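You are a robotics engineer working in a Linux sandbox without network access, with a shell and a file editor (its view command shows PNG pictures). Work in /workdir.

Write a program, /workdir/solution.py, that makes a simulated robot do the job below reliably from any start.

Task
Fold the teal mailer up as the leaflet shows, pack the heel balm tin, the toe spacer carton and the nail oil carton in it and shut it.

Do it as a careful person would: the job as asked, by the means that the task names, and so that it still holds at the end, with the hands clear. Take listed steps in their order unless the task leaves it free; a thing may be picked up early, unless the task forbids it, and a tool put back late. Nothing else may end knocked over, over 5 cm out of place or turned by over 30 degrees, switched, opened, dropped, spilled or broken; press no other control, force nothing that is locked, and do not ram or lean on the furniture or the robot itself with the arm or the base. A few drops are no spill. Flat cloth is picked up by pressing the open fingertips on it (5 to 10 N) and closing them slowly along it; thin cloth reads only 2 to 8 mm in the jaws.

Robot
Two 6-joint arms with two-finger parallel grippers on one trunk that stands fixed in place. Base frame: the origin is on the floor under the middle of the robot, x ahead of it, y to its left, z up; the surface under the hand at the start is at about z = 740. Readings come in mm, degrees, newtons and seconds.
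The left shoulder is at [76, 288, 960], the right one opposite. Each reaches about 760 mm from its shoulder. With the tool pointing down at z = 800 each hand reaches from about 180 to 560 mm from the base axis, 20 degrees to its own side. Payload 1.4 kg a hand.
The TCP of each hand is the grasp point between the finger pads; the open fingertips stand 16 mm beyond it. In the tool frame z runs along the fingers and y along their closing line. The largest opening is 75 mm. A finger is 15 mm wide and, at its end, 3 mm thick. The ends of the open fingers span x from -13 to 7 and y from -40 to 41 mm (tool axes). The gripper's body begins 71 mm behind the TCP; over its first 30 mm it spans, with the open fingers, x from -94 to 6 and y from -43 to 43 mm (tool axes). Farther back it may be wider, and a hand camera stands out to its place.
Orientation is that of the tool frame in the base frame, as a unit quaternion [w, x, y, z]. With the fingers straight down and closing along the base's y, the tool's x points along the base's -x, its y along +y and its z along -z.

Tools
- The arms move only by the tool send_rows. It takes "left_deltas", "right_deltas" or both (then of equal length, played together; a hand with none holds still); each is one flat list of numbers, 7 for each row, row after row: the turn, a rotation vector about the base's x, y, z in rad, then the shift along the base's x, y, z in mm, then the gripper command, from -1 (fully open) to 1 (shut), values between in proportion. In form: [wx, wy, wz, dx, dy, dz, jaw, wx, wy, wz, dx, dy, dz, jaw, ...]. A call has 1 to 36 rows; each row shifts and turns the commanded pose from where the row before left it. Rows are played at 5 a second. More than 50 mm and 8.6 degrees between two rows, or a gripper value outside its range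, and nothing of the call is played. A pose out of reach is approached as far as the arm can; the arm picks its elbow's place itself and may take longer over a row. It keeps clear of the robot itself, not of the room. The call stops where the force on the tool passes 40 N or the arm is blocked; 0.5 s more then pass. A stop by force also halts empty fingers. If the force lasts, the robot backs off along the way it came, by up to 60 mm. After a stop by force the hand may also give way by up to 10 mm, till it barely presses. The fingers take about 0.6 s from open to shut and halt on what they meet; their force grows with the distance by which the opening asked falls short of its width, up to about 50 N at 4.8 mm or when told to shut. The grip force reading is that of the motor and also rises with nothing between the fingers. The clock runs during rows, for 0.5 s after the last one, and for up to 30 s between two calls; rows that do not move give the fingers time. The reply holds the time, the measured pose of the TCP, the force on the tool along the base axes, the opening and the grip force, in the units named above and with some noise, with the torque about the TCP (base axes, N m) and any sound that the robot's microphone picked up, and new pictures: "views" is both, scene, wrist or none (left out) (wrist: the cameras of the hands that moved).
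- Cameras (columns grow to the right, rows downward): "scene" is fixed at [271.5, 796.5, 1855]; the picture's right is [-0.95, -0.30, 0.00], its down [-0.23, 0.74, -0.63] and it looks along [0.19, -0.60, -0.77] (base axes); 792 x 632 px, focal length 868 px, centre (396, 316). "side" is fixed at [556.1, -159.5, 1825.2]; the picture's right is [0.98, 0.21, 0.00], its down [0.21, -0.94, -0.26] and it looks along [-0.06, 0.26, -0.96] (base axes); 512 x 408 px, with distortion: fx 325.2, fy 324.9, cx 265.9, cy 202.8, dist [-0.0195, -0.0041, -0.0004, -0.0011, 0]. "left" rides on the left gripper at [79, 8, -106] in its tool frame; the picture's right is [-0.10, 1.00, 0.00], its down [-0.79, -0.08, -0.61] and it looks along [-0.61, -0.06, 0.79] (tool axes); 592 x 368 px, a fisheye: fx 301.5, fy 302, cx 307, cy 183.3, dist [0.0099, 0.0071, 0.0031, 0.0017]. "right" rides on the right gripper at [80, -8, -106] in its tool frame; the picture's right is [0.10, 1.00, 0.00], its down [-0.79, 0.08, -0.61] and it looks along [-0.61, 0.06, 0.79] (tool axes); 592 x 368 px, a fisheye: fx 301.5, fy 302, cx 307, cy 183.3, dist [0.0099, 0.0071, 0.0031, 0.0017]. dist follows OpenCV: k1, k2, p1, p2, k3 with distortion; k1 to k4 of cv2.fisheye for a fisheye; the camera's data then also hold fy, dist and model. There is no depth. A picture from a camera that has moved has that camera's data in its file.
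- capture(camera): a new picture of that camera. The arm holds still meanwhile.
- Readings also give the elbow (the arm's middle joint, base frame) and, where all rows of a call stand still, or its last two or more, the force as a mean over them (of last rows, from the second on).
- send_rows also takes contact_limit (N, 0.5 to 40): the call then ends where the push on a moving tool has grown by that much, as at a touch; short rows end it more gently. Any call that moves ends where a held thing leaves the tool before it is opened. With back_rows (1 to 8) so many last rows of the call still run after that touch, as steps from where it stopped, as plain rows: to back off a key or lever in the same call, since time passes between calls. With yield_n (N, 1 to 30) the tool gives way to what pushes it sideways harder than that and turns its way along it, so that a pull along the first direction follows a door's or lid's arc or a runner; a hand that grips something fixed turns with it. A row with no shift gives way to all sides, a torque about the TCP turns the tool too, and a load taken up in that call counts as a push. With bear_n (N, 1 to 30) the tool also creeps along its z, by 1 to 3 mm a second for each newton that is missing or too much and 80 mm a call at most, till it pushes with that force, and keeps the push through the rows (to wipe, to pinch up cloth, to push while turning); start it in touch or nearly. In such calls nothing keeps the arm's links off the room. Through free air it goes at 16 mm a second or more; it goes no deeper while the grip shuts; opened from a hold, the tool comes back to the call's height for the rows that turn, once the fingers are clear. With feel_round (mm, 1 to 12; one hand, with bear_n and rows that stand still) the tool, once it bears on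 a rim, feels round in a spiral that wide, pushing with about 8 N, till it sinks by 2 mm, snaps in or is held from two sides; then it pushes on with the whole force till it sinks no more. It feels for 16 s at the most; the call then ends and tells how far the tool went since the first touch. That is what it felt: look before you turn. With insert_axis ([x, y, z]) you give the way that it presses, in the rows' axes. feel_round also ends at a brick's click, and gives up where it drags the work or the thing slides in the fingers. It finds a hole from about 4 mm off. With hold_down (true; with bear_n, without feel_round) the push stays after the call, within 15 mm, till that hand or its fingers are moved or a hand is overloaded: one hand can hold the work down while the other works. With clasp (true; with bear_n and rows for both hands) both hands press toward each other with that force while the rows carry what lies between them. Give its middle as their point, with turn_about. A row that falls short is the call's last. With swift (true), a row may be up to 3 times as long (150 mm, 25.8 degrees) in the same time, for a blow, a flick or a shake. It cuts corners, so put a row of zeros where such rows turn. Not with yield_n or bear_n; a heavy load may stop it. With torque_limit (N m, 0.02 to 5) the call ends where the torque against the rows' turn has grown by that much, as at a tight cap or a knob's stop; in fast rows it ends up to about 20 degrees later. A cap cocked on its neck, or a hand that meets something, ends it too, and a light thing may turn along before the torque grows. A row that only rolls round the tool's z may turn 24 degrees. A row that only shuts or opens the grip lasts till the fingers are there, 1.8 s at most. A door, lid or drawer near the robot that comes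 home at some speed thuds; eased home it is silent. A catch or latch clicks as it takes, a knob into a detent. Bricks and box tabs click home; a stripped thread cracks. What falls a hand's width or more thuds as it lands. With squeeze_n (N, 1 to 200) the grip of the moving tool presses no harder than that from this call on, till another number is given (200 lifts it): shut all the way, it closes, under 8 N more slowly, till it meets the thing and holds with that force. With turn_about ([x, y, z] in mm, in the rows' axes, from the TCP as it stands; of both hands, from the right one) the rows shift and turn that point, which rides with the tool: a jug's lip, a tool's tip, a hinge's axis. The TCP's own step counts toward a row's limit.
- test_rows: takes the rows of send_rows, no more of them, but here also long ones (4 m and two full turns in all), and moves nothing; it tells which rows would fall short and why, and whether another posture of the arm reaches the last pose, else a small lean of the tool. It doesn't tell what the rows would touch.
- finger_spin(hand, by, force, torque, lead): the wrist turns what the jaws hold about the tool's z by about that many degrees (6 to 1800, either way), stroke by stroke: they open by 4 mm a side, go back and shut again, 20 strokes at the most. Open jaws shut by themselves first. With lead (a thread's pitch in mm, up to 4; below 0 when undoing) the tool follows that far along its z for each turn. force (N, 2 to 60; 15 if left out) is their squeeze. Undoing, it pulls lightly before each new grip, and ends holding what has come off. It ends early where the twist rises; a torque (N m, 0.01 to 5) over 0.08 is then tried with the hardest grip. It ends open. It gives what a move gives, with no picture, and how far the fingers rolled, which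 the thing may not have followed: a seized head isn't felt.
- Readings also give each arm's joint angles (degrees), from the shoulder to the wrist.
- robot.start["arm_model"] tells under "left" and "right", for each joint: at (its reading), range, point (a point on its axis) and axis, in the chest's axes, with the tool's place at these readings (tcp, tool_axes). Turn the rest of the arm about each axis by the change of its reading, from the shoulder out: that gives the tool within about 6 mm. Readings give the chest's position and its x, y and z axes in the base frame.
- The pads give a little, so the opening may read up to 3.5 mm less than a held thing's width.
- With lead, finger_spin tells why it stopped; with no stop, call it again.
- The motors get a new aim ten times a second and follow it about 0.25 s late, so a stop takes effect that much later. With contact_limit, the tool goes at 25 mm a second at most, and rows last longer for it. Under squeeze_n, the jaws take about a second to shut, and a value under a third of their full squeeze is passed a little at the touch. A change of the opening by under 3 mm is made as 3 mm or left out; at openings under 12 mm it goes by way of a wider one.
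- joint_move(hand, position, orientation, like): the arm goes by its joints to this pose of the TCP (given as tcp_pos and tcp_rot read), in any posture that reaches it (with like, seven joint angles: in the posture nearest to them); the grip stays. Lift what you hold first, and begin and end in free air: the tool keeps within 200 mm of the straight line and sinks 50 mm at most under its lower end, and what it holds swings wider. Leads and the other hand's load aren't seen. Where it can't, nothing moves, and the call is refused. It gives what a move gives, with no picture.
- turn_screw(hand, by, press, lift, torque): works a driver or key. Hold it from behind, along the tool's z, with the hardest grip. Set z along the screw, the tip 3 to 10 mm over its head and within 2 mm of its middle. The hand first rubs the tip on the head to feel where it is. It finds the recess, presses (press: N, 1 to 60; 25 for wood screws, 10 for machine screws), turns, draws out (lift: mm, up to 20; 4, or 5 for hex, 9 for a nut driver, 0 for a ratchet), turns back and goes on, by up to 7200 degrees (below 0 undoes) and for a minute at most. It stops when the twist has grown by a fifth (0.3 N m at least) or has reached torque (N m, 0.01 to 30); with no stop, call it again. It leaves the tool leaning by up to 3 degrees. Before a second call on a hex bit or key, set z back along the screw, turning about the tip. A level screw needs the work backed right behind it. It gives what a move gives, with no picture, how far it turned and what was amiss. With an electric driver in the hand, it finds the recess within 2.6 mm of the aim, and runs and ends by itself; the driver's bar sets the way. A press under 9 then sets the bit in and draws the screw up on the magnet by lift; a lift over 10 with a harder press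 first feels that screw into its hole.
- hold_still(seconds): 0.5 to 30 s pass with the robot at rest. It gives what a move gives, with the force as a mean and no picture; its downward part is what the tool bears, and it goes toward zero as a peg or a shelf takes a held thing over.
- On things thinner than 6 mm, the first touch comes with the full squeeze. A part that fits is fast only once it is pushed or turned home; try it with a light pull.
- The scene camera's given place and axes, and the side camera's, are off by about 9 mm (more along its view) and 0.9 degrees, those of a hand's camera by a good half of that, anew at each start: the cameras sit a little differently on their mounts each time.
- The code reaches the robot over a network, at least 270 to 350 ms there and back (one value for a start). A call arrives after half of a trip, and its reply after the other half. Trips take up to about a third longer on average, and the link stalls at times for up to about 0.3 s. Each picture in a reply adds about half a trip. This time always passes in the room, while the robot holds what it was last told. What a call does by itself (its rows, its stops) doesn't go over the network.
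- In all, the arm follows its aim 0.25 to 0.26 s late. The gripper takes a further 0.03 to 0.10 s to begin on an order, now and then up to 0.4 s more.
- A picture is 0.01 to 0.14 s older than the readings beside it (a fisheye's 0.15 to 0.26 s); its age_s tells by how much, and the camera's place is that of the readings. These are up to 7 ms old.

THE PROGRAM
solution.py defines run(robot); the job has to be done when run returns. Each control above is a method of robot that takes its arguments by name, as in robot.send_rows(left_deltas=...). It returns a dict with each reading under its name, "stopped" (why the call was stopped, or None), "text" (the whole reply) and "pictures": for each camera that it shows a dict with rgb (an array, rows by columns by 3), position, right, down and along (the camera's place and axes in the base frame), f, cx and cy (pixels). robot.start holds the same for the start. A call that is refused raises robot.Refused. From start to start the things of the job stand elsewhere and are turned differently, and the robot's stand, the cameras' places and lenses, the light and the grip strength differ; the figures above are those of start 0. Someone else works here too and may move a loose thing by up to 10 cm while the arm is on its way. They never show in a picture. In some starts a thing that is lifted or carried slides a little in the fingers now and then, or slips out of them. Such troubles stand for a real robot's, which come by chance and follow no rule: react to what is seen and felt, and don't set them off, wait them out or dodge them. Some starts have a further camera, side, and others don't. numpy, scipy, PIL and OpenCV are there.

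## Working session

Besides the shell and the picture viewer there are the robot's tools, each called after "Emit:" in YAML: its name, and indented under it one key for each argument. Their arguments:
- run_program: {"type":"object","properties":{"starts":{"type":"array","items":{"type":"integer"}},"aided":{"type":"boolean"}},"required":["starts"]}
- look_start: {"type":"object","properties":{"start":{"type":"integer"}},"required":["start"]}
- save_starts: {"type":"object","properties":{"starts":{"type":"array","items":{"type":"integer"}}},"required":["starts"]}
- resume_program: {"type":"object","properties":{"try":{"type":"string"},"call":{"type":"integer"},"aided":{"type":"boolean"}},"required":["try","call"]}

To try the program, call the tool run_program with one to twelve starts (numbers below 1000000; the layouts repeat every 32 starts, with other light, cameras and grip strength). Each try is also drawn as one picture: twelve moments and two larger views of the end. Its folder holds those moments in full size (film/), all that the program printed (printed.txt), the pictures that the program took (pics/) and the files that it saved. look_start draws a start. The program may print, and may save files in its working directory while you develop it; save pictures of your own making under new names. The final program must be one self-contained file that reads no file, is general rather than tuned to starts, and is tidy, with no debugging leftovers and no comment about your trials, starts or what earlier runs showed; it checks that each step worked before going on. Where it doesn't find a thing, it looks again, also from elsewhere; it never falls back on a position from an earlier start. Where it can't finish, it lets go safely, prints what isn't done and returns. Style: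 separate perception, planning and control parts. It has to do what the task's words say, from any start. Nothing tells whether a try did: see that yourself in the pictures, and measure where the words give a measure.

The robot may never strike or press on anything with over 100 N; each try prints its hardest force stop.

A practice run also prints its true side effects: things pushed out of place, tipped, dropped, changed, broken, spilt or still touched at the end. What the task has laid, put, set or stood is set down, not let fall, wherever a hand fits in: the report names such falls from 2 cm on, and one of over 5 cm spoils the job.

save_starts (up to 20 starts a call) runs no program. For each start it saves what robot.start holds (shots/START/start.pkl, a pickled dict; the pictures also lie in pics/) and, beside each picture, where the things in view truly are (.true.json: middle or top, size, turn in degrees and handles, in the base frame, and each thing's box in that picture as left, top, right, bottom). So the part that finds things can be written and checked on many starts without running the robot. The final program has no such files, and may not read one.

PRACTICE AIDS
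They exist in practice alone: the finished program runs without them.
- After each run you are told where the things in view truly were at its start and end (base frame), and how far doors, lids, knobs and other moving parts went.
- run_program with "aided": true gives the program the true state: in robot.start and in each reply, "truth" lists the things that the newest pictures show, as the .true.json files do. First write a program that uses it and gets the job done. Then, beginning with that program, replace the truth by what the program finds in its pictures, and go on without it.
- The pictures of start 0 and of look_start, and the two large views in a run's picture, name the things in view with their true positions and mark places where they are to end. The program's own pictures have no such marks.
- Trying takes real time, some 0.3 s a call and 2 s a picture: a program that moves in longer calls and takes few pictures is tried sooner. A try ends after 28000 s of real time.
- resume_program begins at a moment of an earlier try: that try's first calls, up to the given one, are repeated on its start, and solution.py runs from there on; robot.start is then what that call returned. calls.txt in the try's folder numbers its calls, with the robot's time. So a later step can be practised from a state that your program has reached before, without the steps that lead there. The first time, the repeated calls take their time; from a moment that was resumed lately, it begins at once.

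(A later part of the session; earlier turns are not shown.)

```bash
cd /workdir; cat src/55_moves.py
```

```text
# ======================================================================
# Planning: the moves
# ======================================================================

NO_FORCE = np.zeros(3)


def rest_after(angle):
    """Where a crease comes to rest after it was folded this far."""
    return max(0.56 * (angle - 7.), 0.)


def posture(lean_u, lean_v, camera):
    """Tool axes: the hand leans over the mailer by these angles, its camera toward an azimuth."""
    return rotation(vec(-lean_v, lean_u, 0.)) @ rz(camera + 180.) @ DOWN


def tip_corner(R, direction):
    """The point of the shut fingertips that leads in this direction."""
    d = direction @ R
    return vec(.5 + 6.5 * np.tanh(8. * d[0]), 3. * np.tanh(8. * d[1]), 16.)


class Fork:
    """The two fingers astride a panel's free edge, closing across its crease.

    The outer finger is the one beyond the edge.  `camera` (1 or -1) is the side
    of the hand's camera and `lean` the hand's lean along the crease, toward it.
    """

    def __init__(self, name, camera, lean, along):
        panel = PANELS[INDEX[name]]
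        self.azimuth, self.camera, self.lean = panel.inward, camera, lean
        self.inward = heading(panel.inward)
        self.crease = panel.crease + along * panel.axis + CARD / 2 * Z
        self.length = ((panel.crease - panel.corners) @ self.inward).max()

    def axes(self, tilt):
        """The hand leans outward, over the free edge, by tilt."""
        return (rz(self.azimuth) @ ry(-tilt) @ rx(-self.camera * self.lean)
                @ rz(180. + 90. * self.camera) @ DOWN)

    def outer(self, opening):
        return vec(.5 + 6.5 * np.tanh(self.lean / 5.), -self.camera * opening / 2, 16.)

    def inner(self, opening):
        return self.outer(-opening)

    def ray(self, angle):
        return sin(angle) * Z - cos(angle) * self.inward

    def on_panel(self, angle, radius):
        return self.crease + radius * self.ray(angle)


@tunable(lean=(-35, 35), along=(-75, 75))
def pry_up(m, hand, name, camera, lean, along, tilt):
    """Lifts a flat panel: one finger pins the crease, the other pinches the edge and rises."""
    fork = Fork(name, camera, lean, along)
    foot = fork.on_panel(0., -7.) + CARD / 2 * Z
    m.reach(hand, Way(foot + 35 * Z, fork.axes(3.), fork.inner(OPEN), OPEN, touch={name: ANYHOW}))
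    m.look(hand)
    m.move(hand, Way(foot + 6 * Z, step=10.), Way(foot, step=2.), Way(force=-16 * Z), still=1)
    m.move(hand, Way(force=2 * fork.inward - 16 * Z, shut=True), still=5, squeeze=10.)
    m.check_grip(hand, fork.length - 8., OPEN - 2.)
    m.move(hand, Way(R=fork.axes(-10.), turn=2., folds={name: 12.}),
           Way(R=fork.axes(-tilt), turn=3., folds={name: tilt}))
    rest = rest_after(tilt + 2.)
    m.move(hand, Way(R=fork.axes(-rest), turn=5., folds={name: rest}), Way(force=-5 * Z, shut=False, rows=2),
           Way(foot + 5 * Z, force=NO_FORCE), Way(foot + 35 * Z))


def take_hold(m, hand, name, fork, tilt, deepest=46.):
    """Clamps a raised panel between the fingers; gives the grip's distance from the crease."""
    def layout():
        angle = m.box[name]
        slant = min(tilt, 90. - angle)
        return angle, slant, min(deepest, fork.length * sin(angle) / cos(slant))

    def outer_at(angle):
        return fork.on_panel(angle, fork.length) - depth * fork.ray(90. - slant) - CARD / 2 * fork.inward

    def spanned(angle):
        return CARD + min(depth * np.tan(np.radians(90. - slant - angle)), fork.length * cos(angle))

    start, slant, depth = layout()
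    wide = min(spanned(start) + 26., OPEN)
    m.reach(hand, Way(outer_at(start) - 12 * fork.inward + (depth + 15.) * fork.ray(90. - slant),
                      fork.axes(slant), fork.outer(wide), wide, touch=dict.fromkeys(m.box.in_line(name), ANYHOW)))
    m.look(hand)
    start, slant, depth = layout()
    wide = min(spanned(start) + 26., OPEN)
    beside = outer_at(start) - 12 * fork.inward
    narrow = spanned(start) + 3.
    m.move(hand, Way(beside + (depth + 10.) * fork.ray(90. - slant), fork.axes(slant), fork.outer(wide), wide),
           Way(beside, step=10.), Way(outer_at(start), step=6.),
           Way(point=fork.outer(narrow), opening=narrow, rows=3), Way(shut=True, force=-2 * Z),
           still=3, squeeze=HARDEST_GRIP)
    m.move(hand, *(Way(outer_at(a), point=fork.outer(spanned(a)), opening=spanned(a), folds={name: a},
                       force=-4 * Z, step=8.) for a in np.linspace(start, 90. - slant, 4)), still=1)
    m.check_grip(hand, 0.3, 9.)
    return fork.length - depth


def clamped(name, fork, radius, angle, **more):
    """The waypoint at which the clamped panel stands at this angle."""
    return Way(fork.on_panel(angle, radius), fork.axes(90. - angle), fork.outer(0.),
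               folds={name: angle}, **more)


def swing_to(m, name, fork, radius, angle, **more):
    count = int(abs(angle - m.box[name]) / 15.) + 1
    return [clamped(name, fork, radius, a, **more) for a in np.linspace(m.box[name], angle, count + 1)[1:]]


def let_go(m, hand, name, fork, radius, tilt, rest):
    angle = max(rest, 90. - tilt)
    m.move(hand, *swing_to(m, name, fork, radius, angle, force=-2 * Z))
    wide = min(24. + fork.length * sin(angle - rest), OPEN)
    spot = fork.on_panel(angle, radius) + 10 * fork.ray(angle + 90.)
    m.move(hand, Way(spot + 8 * Z, point=fork.inner(wide), opening=wide, shut=False, force=NO_FORCE,
                     rows=4, folds={name: rest}),
           Way(spot + (fork.length - radius + 20.) * fork.ray(angle), step=15.))


@tunable(lean=(-45, 45), along=(-70, 70), tilt=(5, 35))
def hold(m, hand, camera, lean, along, tilt, route):
    """Takes the mailer by its front wall, slides it along a route of places and keeps hold of it."""
    fork = Fork('front', camera, lean, along)
    rest = max(m.box['front'], rest_after(86.))
    radius = take_hold(m, hand, 'front', fork, tilt, 46. if m.box['front'] < 60. else 36.)
    angle = max(86., rest)
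    m.move(hand, *swing_to(m, 'front', fork, radius, angle, force=-4 * Z),
           *(clamped('front', fork, radius, angle, force=-3 * Z, place=place, step=18., turn=5.)
             for place in route), Way(force=-6 * Z))
    m.grips[hand] = 'front', fork, radius, tilt, rest


def release(m, hand):
    let_go(m, hand, *m.grips.pop(hand))


@tunable(**hold.limits)
def carry(m, hand, **how):
    hold(m, hand, **how)
    release(m, hand)


@tunable(lean=(-30, 30), along=(-50, 50), tilt=(20, 45))
def set_front_wall(m, hand, camera, lean, along, tilt, angle):
    """Folds the front wall so far over that it springs back to upright."""
    fork = Fork('front', camera, lean, along)
    radius = take_hold(m, hand, 'front', fork, tilt, 34.)
    m.move(hand, *swing_to(m, 'front', fork, radius, angle, force=-5 * Z), still=2)
    let_go(m, hand, 'front', fork, radius, tilt, rest_after(angle))


def press_down(m, hand, u, v, R, force, height=CARD):
    """Pins the mailer to the table with the shut fingertips."""
    spot = vec(u, v, height)
    m.reach(hand, Way(spot + 15 * Z - 25 * R[:, 2], R, tip_corner(R, -Z), 0.))
    m.look(hand)
    m.move(hand, Way(spot + 6 * Z, step=12.), Way(spot, step=3.), Way(force=-force * Z))


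def lift_off(m, hand, distance=40.):
    at, R = m.here(hand)
    m.move(hand, Way(force=NO_FORCE), Way(at + 10 * Z, step=10.), Way(at + 10 * Z - distance * R[:, 2]))


def fingertip_on(m, name, u, v, folds, R, force, **more):
    """The waypoint at which the shut fingertips have pushed a panel to these angles."""
    spot, normal = m.box.folded(folds).on_panel(name, u, v)
    return Way(spot - CARD / 2 * normal, R, tip_corner(R, normal), force=force * normal, folds=folds, **more)


@tunable(u=(-15, 30), v=(25, 65), lean_u=(-45, 0), lean_v=(-30, 30), camera=(40, 140))
def pin_for_lid(m, u, v, lean_u, lean_v, camera):
    """The right hand pins the base where the lid won't meet it."""
    press_down(m, 'right', u, v, posture(lean_u, lean_v, camera), 22.)
    m.imagine({'back': 103., 'lid': 3.})


@tunable(lean=(-25, 45), azimuth=(180, 200))
def lift_lid(m, lean, azimuth, push=8., angle=55.):
    """The outer finger's pad bears on the far edge of a wing and takes it up by friction."""
    fork = Fork('back', -1, lean, 0.)
    fork.azimuth = azimuth
    inward, edge, wide, tilt = heading(azimuth), vec(230., 110., 0.), 45., 8.
    m.reach('left', Way(edge - 14 * inward + 30 * Z, fork.axes(tilt), fork.outer(wide), wide, touch={'left wing': ANYHOW}))
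    m.look('left')

    def lifted(wall, push, lift):
        folds = {'back': wall, 'lid': min(.7 * wall, 4. * lift)}
        spot, normal = m.box.folded(folds).on_panel('left wing', *edge[:2])
        toward = unit(vec(HALF_DEPTH, 65., 0.) - spot)
        return Way(spot, fork.axes(tilt - .5 * (wall + folds['lid'])), force=push * toward + lift * normal,
                   folds=folds, step=12.)

    m.move('left', Way(edge - 14 * inward + 8 * Z, step=10.), Way(edge - 14 * inward + Z, force=-4 * Z, step=2.),
           Way(edge + Z, force=4 * inward - 3 * Z, rows=4), Way(force=push * inward - 2 * Z, rows=2))
    m.move('left', *(lifted(wall, push, 1.8) for wall in (3., 9., 18., 30., 42., angle)),
           lifted(.7 * angle, push, .8), lifted(rest_after(angle - 15.), 0., 0.))
    at, R = m.here('left')
    m.move('left', Way(at - 15 * inward - 40 * R[:, 2]))


def behind_lid(m, lean, along, wall, u, moment):
    """The waypoint at which the left fingertips, behind the lid at u, hold the back wall at this angle."""
    R = Fork('back', -1, lean, 0.).axes(np.clip(132. - wall, 10., 52.))
    folds = {'back': wall, 'lid': moment / 30. * (u - 124.7) / (u - HALF_DEPTH)}
    return fingertip_on(m, 'lid', u, along, folds, R, moment / (u - HALF_DEPTH), step=18.)


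def get_behind_lid(m, lean, along, u):
    first = behind_lid(m, lean, along, m.box['back'], u, 0.)
    m.reach('left', Way(first.at + 55 * X - 18 * Z, first.R, first.point, 0., touch=dict.fromkeys(('tuck', 'lid', 'back'), ANYHOW)))
    m.look('left')
    m.move('left', Way(behind_lid(m, lean, along, m.box['back'], u, 0.).at - 22 * Z))


def leave_lid(m, lean, along, rest):
    last = behind_lid(m, lean, along, rest, 255. if rest < 65. else 170., 0.)
    m.move('left', last, Way(last.at + 45 * X - 5 * Z))


@tunable(lean=(-25, 25), along=(10, 60))
def raise_back_wall(m, lean, along):
    """With the base pinned, sweeps the lid over as far as the pinning hand allows."""
    get_behind_lid(m, lean, along, 280.)
    path = [(m.box['back'] + 15., 278.), (56., 270.), (72., 240.), (85., 205.), (95., 180.), (104., 165.)]
    m.move('left', *(behind_lid(m, lean, along, wall, u, 330.) for wall, u in path))
    m.move('left', behind_lid(m, lean, along, 90., 190., 200.), behind_lid(m, lean, along, 70., 230., 100.))
    leave_lid(m, lean, along, rest_after(92.))


@tunable(lean=(-25, 25), along=(15, 65), stop_lean_u=(-60, -35), stop_lean_v=(-25, 25), stop_camera=(40, 140))
def set_back_wall(m, lean, along, stop_lean_u, stop_lean_v, stop_camera, angle):
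    """Folds the back wall so far over that it springs back to upright; the right hand stops the mailer."""
    R = posture(stop_lean_u, stop_lean_v, stop_camera)

    def stop():
        return m.box.on_panel('front', -HALF_DEPTH - 22., along)[0] - CARD / 2 * X

    m.reach('right', Way(stop() - 20 * X + 20 * Z, R, tip_corner(R, X), 0., touch={'front': ANYHOW}))
    m.look('right')
    m.move('right', Way(stop() - 10 * X), Way(stop(), step=5.), Way(force=X))
    get_behind_lid(m, lean, along, 255.)
    path = [(m.box['back'] + 9., 245., 60.), (72., 185., 120.), (82., 152., 180.), (95., 140., 250.),
            (115., 136., 330.), (137., 130., 380.)]
    m.move('left', *(behind_lid(m, lean, along, *row) for row in path))
    m.move('right', Way(stop() - 60 * X + 15 * Z, force=NO_FORCE))
    m.park('right')
    m.move('left', behind_lid(m, lean, along, angle, 126., 500.))
    m.push_home('left', m.box.on_panel('back', 126., along)[1], 12.)
    m.move('left', *(behind_lid(m, lean, along, wall, 135., moment) for wall, moment in ((135., 250.), (105., 100.))))
    leave_lid(m, lean, along, rest_after(angle - 12.))


SWEEP_LIMITS = dict(first_u=(-50, 50), first_v=(-20, 65), first_camera=(60, 300),
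                    last_u=(-55, 50), last_v=(-40, 65), last_camera=(60, 300))


def sweep(m, side, name, spots, moment, angle, first, last, giving=0., brace=0.):
    """Folds a flap about an upright crease with the shut fingertips, from one posture to another."""
    hand, start = FLANK[side], m.box[name]
    radius = abs(spots[0][1] - PANELS[INDEX[name]].crease[1])
    parent = PANELS[INDEX[name]].parent
    upright = m.box[parent]

    def pushing(a, share=1.):
        done = np.clip(a / angle, 0., 1.)
        u, v, camera = first + done * (last - first)
        spot = spots[0] + done * (spots[1] - spots[0])
        folds = {name: a, parent: min(upright + share * giving * (cos(a) + .6), 92.)}
        return fingertip_on(m, name, *spot, folds, posture(u, side * v, side * camera),
                            share * moment / radius, step=8.)

    clear = pushing(start - 22., 0.)
    m.reach(hand, Way(clear.at - 45 * clear.R[:, 2], clear.R, clear.point, 0., touch={name: FROM_OUTSIDE}))
    m.look(hand)
    start, upright = m.box[name], m.box[parent]
    m.move(hand, Way(pushing(start - 22., 0.).at, step=15.), pushing(start, 0.),
           *(pushing(a) for a in np.linspace(start, angle, 9)[1:]), still=1, brace=brace)
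    rest = rest_after(angle)
    clear = pushing(rest - 20., 0.)
    m.move(hand, pushing(angle - 25., .6), pushing(angle - 50., .3), pushing(rest, 0.), Way(clear.at, clear.R, clear.point),
           Way(clear.at - 45 * clear.R[:, 2]), brace=brace)


@tunable(**SWEEP_LIMITS)
def fold_ear(m, side, wall, angle, first_u, first_v, first_camera, last_u, last_v, last_camera):
    spots = vec((-98., 145.), (-98., 145.)) if wall == 'front' else vec((86., 147.), (98., 145.))
    sweep(m, side, f'{FLANK[side]} {wall} ear', spots * (1., side), 90., angle, vec(first_u, first_v, first_camera),
          vec(last_u, last_v, last_camera), giving=0. if wall == 'front' else 7.)


def tip_up(m, hand, side, angle):
    """The holding hand rolls the mailer about the lower edge of its own side."""
    at, R = m.here(hand)
    pivot, turn = -side * HALF_WIDTH * Y, rx(side * angle)
    m.move(hand, Way(pivot + turn @ (at - pivot), turn @ R, force=-6 * Z * (angle < 0.), turn=3.))


@tunable(lean=(0, 45), along=(-25, 25), first_lean=(-10, 45))
def roll_side_wall(m, side, lean, along, first_lean):
    """Raises a side wall, rolls it over the ears and pinches it until its tabs are in their slots."""
    hand = FLANK[side]
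    outer, top, inner = (f'{hand} {part}' for part in ('outer', 'top', 'inner'))

    def fork(share):
        return Fork(outer, -side, first_lean + share * (lean - first_lean), 0.)

    def pushing(wall, roll, radius, tilt, opening, force):
        folds = {outer: wall, top: roll / 2, inner: roll / 2}
        spot, normal = m.box.folded(folds).on_panel(inner, along, side * (173.1 + radius))
        f = fork(min((wall + roll) / 150., 1.))
        return Way(spot - CARD / 2 * normal, f.axes(tilt), f.inner(opening + 6. * (roll < 90.)), opening,
                   force=force * normal, folds=folds, step=14.)

    m.look(hand)
    under = vec(along, side * 212., 12.)
    first = pushing(0., 0., 40., 52., 0., 0.)
    m.reach(hand, Way(under + vec(0., side * 50., 35.), first.R, first.point, 0., touch=dict.fromkeys((outer, top, inner, hand + ' front ear', hand + ' back ear'), ANYHOW)))
    tip_up(m, OTHER[hand], side, 11.)
    m.move(hand, Way(under + side * 35 * Y, folds={outer: 20.}), Way(under))
    m.move(hand, pushing(28., 5., 42., 52., 0., 1.5))
    tip_up(m, OTHER[hand], side, -11.)
    m.move(hand, pushing(45., 8., 42., 52., 0., 1.7), pushing(65., 8., 38., 48., 0., 1.8), pushing(88., 10., 42., 35., 0., 2.))
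    m.move(hand, pushing(92., 45., 47., 25., 60., 4.), pushing(92., 70., 47., 18., 70., 4.), pushing(91., 95., 47., 12., 64., 4.))

    def pinching(roll, tilt):
        way = pushing(90., roll, 47., tilt, 0., 0.)
        way.opening = (HALF_WIDTH + CARD / 2 - side * way.at[1]) / cos(tilt) + 2.
        way.point, way.force = fork(1.).inner(way.opening), 4. * cos(roll - 90.) * -Z - Z
        return way

    m.move(hand, pinching(115., 10.), pinching(135., 6.), pinching(155., 3.))
    astride = Way(vec(along, side * 99.8, 13.), fork(1.).axes(0.), fork(1.).inner(0.), 9., force=-2 * Z,
                  folds={top: 90., inner: 90.}, shut=True, rows=3)
    m.move(hand, Way(vec(along, side * 84., 13.), point=fork(1.).inner(23.), opening=23.))
    m.move(hand, astride, still=4, squeeze=HARDEST_GRIP)
    for squeeze in m.until_clicks(2, (11., 14., 9., 16.)):
        m.move(hand, Way(force=NO_FORCE), Way(opening=20., shut=False, rows=2),
               Way(astride.at + 22 * Z), still=1)
        m.move(hand, Way(opening=9., shut=True), still=6, squeeze=squeeze)
        m.move(hand, Way(astride.at + 10 * Z, force=-(4. + squeeze) * Z), still=3)
    m.move(hand, Way(force=-6 * Z), still=2, squeeze=HARDEST_GRIP)


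def open_and_leave(m, hand, opening=28., distance=75.):
    m.move(hand, Way(force=NO_FORCE), Way(opening=opening, shut=False, rows=3))
    at, R = m.here(hand)
    m.move(hand, Way(at - distance * R[:, 2]))


@tunable(lean_u=(0, 45), lean_v=(10, 65), camera=(60, 300))
def stand_back_wall(m, side, lean_u, lean_v, camera):
    """Nudges the back wall on until its ears rest on the base."""
    hand, R = FLANK[side], posture(lean_u, side * lean_v, side * camera)

    def pushing(angle, force):
        return fingertip_on(m, 'back', 108., side * 88., {'back': angle}, R, force, step=8.)

    clear = pushing(m.box['back'], 0.)
    m.reach(hand, Way(clear.at + 18 * X - 40 * R[:, 2], R, clear.point, 0.,
                      touch=dict.fromkeys(('back', 'lid', hand + ' wing'), FROM_OUTSIDE)))
    m.look(hand)
    m.move(hand, Way(pushing(m.box['back'], 0.).at + 18 * X), pushing(m.box['back'], 0.), pushing(92., 3.), still=1)
    m.move(hand, Way(pushing(90., 0.).at + 18 * X, force=NO_FORCE), Way(clear.at + 18 * X - 40 * R[:, 2]))


def set_hold(m, hand, angle):
    name, fork, radius, *_ = m.grips[hand]
    m.move(hand, clamped(name, fork, radius, angle))
```

```bash
cd /workdir; cat src/56_moves2.py src/60_control.py
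```

```text
def to_robot(m, u, v, yaw):
    """A place in the mailer's frame, given in the robot's."""
    turn, origin = frame_of(m.box.place)
    return vec(*(origin + turn @ vec(u, v, 0.))[:2], m.box.place[2] + yaw)


@tunable(lean=(-15, 45), tilt=(-9, 9), skew=(-8, 8), u=(-12, 10), shift=(-6, 6), swing=(-15, 15),
         end_lean=(-12, 12), end_tilt=(-18, 18))
def pack(m, item, v, flip, facing, lean, tilt, skew, u, shift, swing, end_lean, end_tilt):
    """Takes an item by its sides and sets it down on the base.

    `flip` is the camera's azimuth in the item's frame, `facing` that in the mailer's.
    """
    def axes(azimuth, lean, tilt):
        return rz(azimuth) @ rx(tilt) @ ry(lean) @ rz(180.) @ DOWN

    def grip(height, **more):
        lowest = height + .5 * width * abs(sin(tilt))
        return Way(lowest * Z, axes(flip + skew, lean, tilt), vec(7. * np.tanh(lean / 5.), 0., 16.),
                   frame=item.place, **more)

    m.blocks = [block for block in m.blocks if block is not item]
    width = 2 * item.half[1]
    wide = min(width + 30., OPEN)
    m.reach('right', grip(item.top + 45., opening=wide))
    m.look('right')
    m.move('right', grip(item.top + 12.), grip(item.bottom + 2., step=6.), Way(force=-3 * Z), still=1)
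    m.move('right', Way(opening=width + 12., rows=2), Way(opening=width, shut=True), still=6, squeeze=item.squeeze)
    m.check_grip('right', width - 6., width + 5.)
    m.carrying = True
    m.move('right', Way(force=NO_FORCE), grip(item.bottom + 20., step=8.), grip(item.top + 45.))
    R = axes(facing + swing, lean + end_lean, tilt + end_tilt)
    spot = vec(u, v + shift, CARD + .5 * width * abs(sin(tilt + end_tilt)))
    m.reach('right', Way(spot + 95 * Z, R, grip(0.).point, shut=True))
    m.look('right')
    m.check_grip('right', width - 6., width + 5.)
    m.move('right', Way(spot + 85 * Z), Way(spot + 25 * Z, step=15.), Way(spot + 2 * Z, step=6.),
           Way(force=-3 * Z), still=1)
    m.carrying = False
    m.move('right', Way(force=-Z, opening=width + 8., shut=False, rows=3),
           Way(spot + 25 * Z, force=NO_FORCE, step=8.), Way(spot + 95 * Z))
    return Block(to_robot(m, *spot[:2], facing + swing - skew), item.half, CARD + item.height)


def clamping(m, name, spot, approach, camera, folds, **more):
    """The waypoint with a finger on each face of a panel, both pointing to an azimuth of the flat blank."""
    R, p = (part[INDEX[name]] for part in panel_frames(m.box.folded(folds).angles))
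    y, z = camera * R[:, 2], R @ heading(approach)
    return Way(R @ vec(*spot, 0.) + p, np.c_[np.cross(y, z), y, z], TIP, folds=folds, **more)


def hold_tuck(m, side, camera, lean, along):
    """Clamps the upright tuck; gives the function for the waypoints that move it."""
    def holding(folds, **more):
        return clamping(m, 'tuck', (274., side * along), 180. + side * lean, side * camera, folds, **more)

    hand, grip = FLANK[side], holding({})
    m.reach(hand, Way(grip.at - 62 * grip.R[:, 2], grip.R, TIP, 50., touch={'tuck': ANYHOW, 'lid': ANYHOW}))
    m.look(hand)
    grip = holding({})
    m.move(hand, Way(grip.at - 50 * grip.R[:, 2], grip.R), Way(grip.at, step=12.), Way(opening=4., rows=4),
           Way(shut=True), still=2, squeeze=HARDEST_GRIP)
    m.check_grip(hand, .3, 9.)
    m.move(hand, holding({'lid': 0., 'tuck': 0.}, force=-6 * Z))
    return holding


@tunable(lean=(0, 65), along=(25, 68), **SWEEP_LIMITS)
def fold_wing(m, side, camera, lean, along, first_u, first_v, first_camera, last_u, last_v, last_camera):
    """One hand holds the lid by its tuck, the other folds a wing so far over that it stays square."""
    hold_tuck(m, -side, camera, lean, along)
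    spot = 196., side * 133.
    sweep(m, side, FLANK[side] + ' wing', vec(spot, spot), 170., 172., vec(first_u, first_v, first_camera),
          vec(last_u, last_v, last_camera), brace=.5)
    m.park(FLANK[side])
    open_and_leave(m, FLANK[-side], 40., 62.)
    m.park(FLANK[-side])


@tunable(lean=(-20, 60), along=(-30, 50), lid=(-22, -8))
def fold_tuck(m, side, camera, lean, along, lid, angle):
    """Turns the clamped tuck over while bearing down on the mailer through the lid."""
    hand, holding = FLANK[side], hold_tuck(m, side, camera, lean, along)
    m.move(hand, *(holding({'tuck': a, 'lid': lid * min(a / 30., 1.)}, force=-10 * Z)
                   for a in np.linspace(0., angle, 9)), still=2)
    rest = rest_after(angle)
    m.move(hand, *(holding({'tuck': a, 'lid': lid * (a - rest) / (angle - rest)}, force=-8 * Z)
                   for a in np.linspace(angle, rest, 5)[1:]))
    open_and_leave(m, hand, 40., 62.)


def crease_moment(angle, rest):
    """What it takes, in N mm, to hold the lid's or the tuck's crease at an angle."""
    return 25. + 3.9 * (angle - max(rest, rest_after(angle)))


@tunable(lean=(-15, 35), along=(-45, 45), first_tilt=(5, 40), stop_u=(-10, 25), stop_v=(0, 50), stop_camera=(40, 200))
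def shut_lid(m, side, camera, lean, along, first_tilt, stop_u, stop_v, stop_camera):
    """One finger leads the tuck into the mailer, which the other hand stops; the second presses the lid home."""
    hand, other = FLANK[side], FLANK[-side]
    fork, wide, rest = Fork('front', camera, lean, 0.), 34., m.box['tuck']

    def leading(lid, tuck, tilt, share=1.):
        folds = {'lid': lid, 'tuck': tuck}
        box = m.box.folded(folds)
        spot, normal = box.on_panel('tuck', 276., along)
        arms = [spot - box.on_panel('lid', u, along)[0] for u in (124.7, 244.)]
        fx, fz = np.linalg.solve([(arm[2], -arm[0]) for arm in arms],
                                 [-crease_moment(lid, 0.), -crease_moment(tuck, rest)])
        return Way(spot - CARD / 2 * normal, fork.axes(tilt), fork.outer(wide), wide, folds=folds,
                   force=share * vec(fx, 0., fz), step=10.)

    def pressing(lid, tuck, tilt, opening, force):
        folds = {'lid': lid, 'tuck': tuck}
        spot, normal = m.box.folded(folds).on_panel('lid', 224., along)
        return Way(spot - CARD / 2 * normal, fork.axes(tilt), fork.inner(opening), opening, folds=folds,
                   force=force * normal, step=6.)

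    first = leading(m.box['lid'], rest, first_tilt, 0.)
    m.reach(hand, Way(first.at + 35 * Z, first.R, first.point, wide, touch={'tuck': ANYHOW, 'lid': ANYHOW}))
    m.look(hand)
    lid, rest = m.box['lid'], m.box['tuck']
    m.move(hand, leading(lid, rest, first_tilt, 0.), leading(lid + 8., rest + 12., first_tilt),
           leading(25., rest + 20., (first_tilt + 40.) / 2), leading(46., rest + 26., 40.))
    R = posture(stop_u, -side * stop_v, -side * stop_camera)

    def stop():
        return m.box.on_panel('back', 110., along)[0] + CARD / 2 * X

    m.reach(other, Way(stop() + 25 * X + 30 * Z, R, tip_corner(R, -X), 0., touch={'back': FROM_OUTSIDE}))
    m.look(other)
    m.move(other, Way(stop() + 20 * X), Way(stop() + 2 * X, step=6.))
    m.move(hand, leading(53., 102., 50.), leading(57., 118., 56.), brace=1.)
    m.move(hand, leading(64., 120., 57.), leading(70., 114., 55.), brace=1.)
    m.move(hand, pressing(74., 104., 35., wide, 3.), pressing(80., 98., 20., 45., 4.), brace=1.)
    m.move(other, Way(stop() + 25 * X + 30 * Z))
    m.move(hand, pressing(90., 90., 12., 48., 5.), Way(force=-14 * Z), still=3)
    lift_off(m, hand)
# ======================================================================
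# Control: the real arms
# ======================================================================

JOINT_FRICTION = vec(.3, .65, .45, .3, .4, .4)           # degrees of lag
FLEX = 0.25                                              # mm per N that the readings don't show
HARDEST_GRIP = 200.


class Hands(Mover):
    """Moves the soft arms along waypoints, making up for friction, load and offsets."""

    def __init__(self, robot, sight):
        super().__init__(None, {}, [])
        self.robot, self.sight, self.reading = robot, sight, robot.start
        self.commanded, self.aim, self.lag, self.trim = {}, {}, {}, {}
        self.clicks = 0
        for hand in SIDE:
            self.start_afresh(hand)

    def read_pose(self, hand):
        return (vec(*self.reading[hand + '_tcp_pos']), from_quaternion(self.reading[hand + '_tcp_rot']))

    def read_joints(self, hand):
        return inverse(hand, *self.read_pose(hand))[0]

    def start_afresh(self, hand):
        """Takes the measured pose for the commanded one."""
        self.commanded[hand] = self.read_pose(hand)
        self.aim[hand] = self.read_joints(hand)
        self.lag[hand], self.trim[hand] = np.zeros(6), np.zeros(6)
        self.stance[hand] = free_way(hand, self.aim[hand] + self.sight.offsets[hand],
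                                     self.reading[hand + '_width'])

    def restate(self):
        """Brings the stances in line with what is now known of the joints' offsets."""
        for hand, way in self.stance.items():
            *_, p, way.R = forward(hand, self.aim[hand] + self.sight.offsets[hand])
            way.at = p + way.R @ way.point

    def command_for(self, hand, q, jaw, push=0.):
        """The pose and grip to command for the arm to get to the true joint angles q."""
        aim = q - self.sight.offsets[hand]
        self.lag[hand] = np.clip(self.lag[hand] + 3. * (aim - self.aim[hand]),
                                 -JOINT_FRICTION, JOINT_FRICTION)
        self.aim[hand] = aim
        asked = np.clip(aim + self.lag[hand] + self.trim[hand] + push, JOINT_LOW + .3, JOINT_HIGH - .3)
        return *forward(hand, asked)[4:], jaw

    def rows_through(self, commands):
        """Rows for each hand's list of commands, and the number of the command that each row serves."""
        rows, numbers, last = {hand: [] for hand in commands}, [], dict(self.commanded)
        for number, poses in enumerate(zip(*commands.values())):
            steps = {}
            for hand, (p, R, jaw) in zip(commands, poses):
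                steps[hand] = turn_of(R @ last[hand][1].T), p - last[hand][0], jaw
                last[hand] = p, R
            count = 1 + int(max(max(np.linalg.norm(swing) / 8.4, np.linalg.norm(shift) / 48.)
                                for swing, shift, _ in steps.values()))
            numbers += [number] * count
            for hand, (swing, shift, jaw) in steps.items():
                rows[hand] += [[*np.radians(swing / count), *(shift / count), jaw]] * count
        return rows, numbers

    def send(self, commands, **options):
        """Plays commands.  Card that slides out of the fingers is no reason to break off."""
        (rows, numbers), first, slips = self.rows_through(commands), 0, 0
        while first < len(numbers):
            deltas = {hand + '_deltas': np.ravel(rows[hand][first:first + 36]).tolist() for hand in rows}
            self.reading = self.robot.send_rows(**deltas, views='none', **options)
            text, stopped = self.reading['text'], self.reading['stopped']
            self.clicks += text.count('click')
            if stopped and 'left the tool' in text and not self.carrying and slips < 4:
                row = min(first + int(re.search(r'row (\d+)', text).group(1)), len(numbers))
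                commands = {hand: rest[numbers[row - 1]:] for hand, rest in commands.items()}
                count = numbers[-1] + 1 - numbers[row - 1]
                for hand in SIDE:
                    commands.setdefault(hand, [(*self.commanded[hand], self.jaw(hand))] * count)
                    self.commanded[hand] = self.read_pose(hand)
                (rows, numbers), first, slips = self.rows_through(commands), 0, slips + 1
            elif stopped or any(float(mm) > 12. for mm in re.findall(r'short by ([\d.]+) mm', text)):
                for hand in SIDE if stopped else commands:
                    self.start_afresh(hand)
                raise Trouble(f"the {' and '.join(commands)} arm was stopped: {stopped or 'out of reach'}")
            else:
                first += 36
        self.commanded.update({hand: done[-1][:2] for hand, done in commands.items()})

    def move(self, hand, *ways, still=0, squeeze=None, brace=0.):
        """With brace, the other hand meets that share of the level push as it comes."""
        commands, forces = {hand: []}, []
        for way in ways:
            track, _ = self.advance(hand, way)
            postures, _ = inverse(hand, track.p, track.R)
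            pushes = wind_up(hand, postures, track.point, track.force)
            commands[hand] += [self.command_for(hand, q, self.jaw(hand, opening), push)
                               for q, push, opening in zip(postures, pushes, track.opening)]
            forces += list(track.force)
        if brace:
            other = OTHER[hand]
            way, q = self.stance[other], self.aim[other] + self.sight.offsets[other]
            pushes = wind_up(other, q[None], way.point[None], way.force - brace * np.array(forces) * (X + Y))
            commands[other] = [self.command_for(other, q, self.jaw(other), push) for push in pushes]
        self.send({h: c + c[-1:] * still for h, c in commands.items()},
                  **({'squeeze_n': squeeze} if squeeze else {}))

    def jaw(self, hand, opening=None):
        way = self.stance[hand]
        opening = way.opening if opening is None else opening
        return 1. if way.shut else float(np.clip(1. - 2. * opening / OPEN, -1., 1.))

    def travel(self, hand, goal):
        """Goes through free air to a full waypoint."""
        q_to, _ = inverse(hand, goal.tcp(), goal.R)
        route = free_route(self, hand, self.aim[hand] + self.sight.offsets[hand], q_to,
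                           max(goal.opening, self.stance[hand].opening), 45. * self.carrying)
        self.stance[hand] = goal
        commands = []
        for a, b in zip(route, route[1:]):
            fine = a + np.linspace(0., 1., 9)[:, None] * (b - a)
            *_, p, R = forward(hand, fine)
            count = max(8. * np.linalg.norm(np.diff(p, axis=0), axis=1).max() / 42.,
                        8. * max(np.linalg.norm(turn_of(m)) for m in R[1:] @ transposed(R[:-1])) / 7.6)
            for share in np.arange(1., int(count) + 2.) / (int(count) + 1.):
                commands.append(self.command_for(hand, a + share * (b - a), self.jaw(hand)))
        self.send({hand: commands + commands[-1:] * 2})
        if np.abs(self.aim[hand] - self.read_joints(hand)).max() > 1.5:
            self.send({hand: commands[-1:] * 3})
        error = np.clip(self.aim[hand] - self.read_joints(hand), -1.5, 1.5)
        self.trim[hand] += error - np.clip(error, -.3, .3)

    def reach(self, hand, way):
        self.travel(hand, way.following(free_way(hand, PARK, self.stance[hand].opening), self.box.place))

    def park(self, hand):
        self.travel(hand, free_way(hand, PARK, self.stance[hand].opening))

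    def shortfall(self, hand):
        """From where the hand's tool point truly is to where it is to be."""
        way = self.stance[hand]
        *_, p, R = forward(hand, self.read_joints(hand) + self.sight.offsets[hand])
        return way.at - (p + R @ way.point - FLEX * way.force)

    def push_home(self, hand, direction, most=14.):
        """Pushes harder until the tool point has got as far as it is to go in this direction."""
        turn, _ = frame_of(self.box.place)
        for _ in range(4):
            missing = self.shortfall(hand) @ turn @ direction
            force = self.stance[hand].force @ turn
            if missing < 1. or force @ direction >= most:
                break
            self.move(hand, Way(force=force + direction * min(0.25 * missing, 3.)), still=1)

    def until_clicks(self, count, attempts):
        """Hands out the attempts until so many clicks have been heard since the last time."""
        for attempt in attempts:
            if self.clicks >= count:
                break
            yield attempt
        heard, self.clicks = self.clicks, 0
        if heard < count:
            raise Trouble('the tabs do not click home')

    def check_grip(self, hand, low, high):
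        width = self.reading[hand + '_width']
        if not low <= width <= high:
            raise Trouble(f'the {hand} fingers stand {width:.0f} mm apart, not {low:.0f} to {high:.0f}')

    def imagine(self, folds):
        pass

    def look(self, *hands):
        self.sight.update(self, hands)
        self.restate()
```

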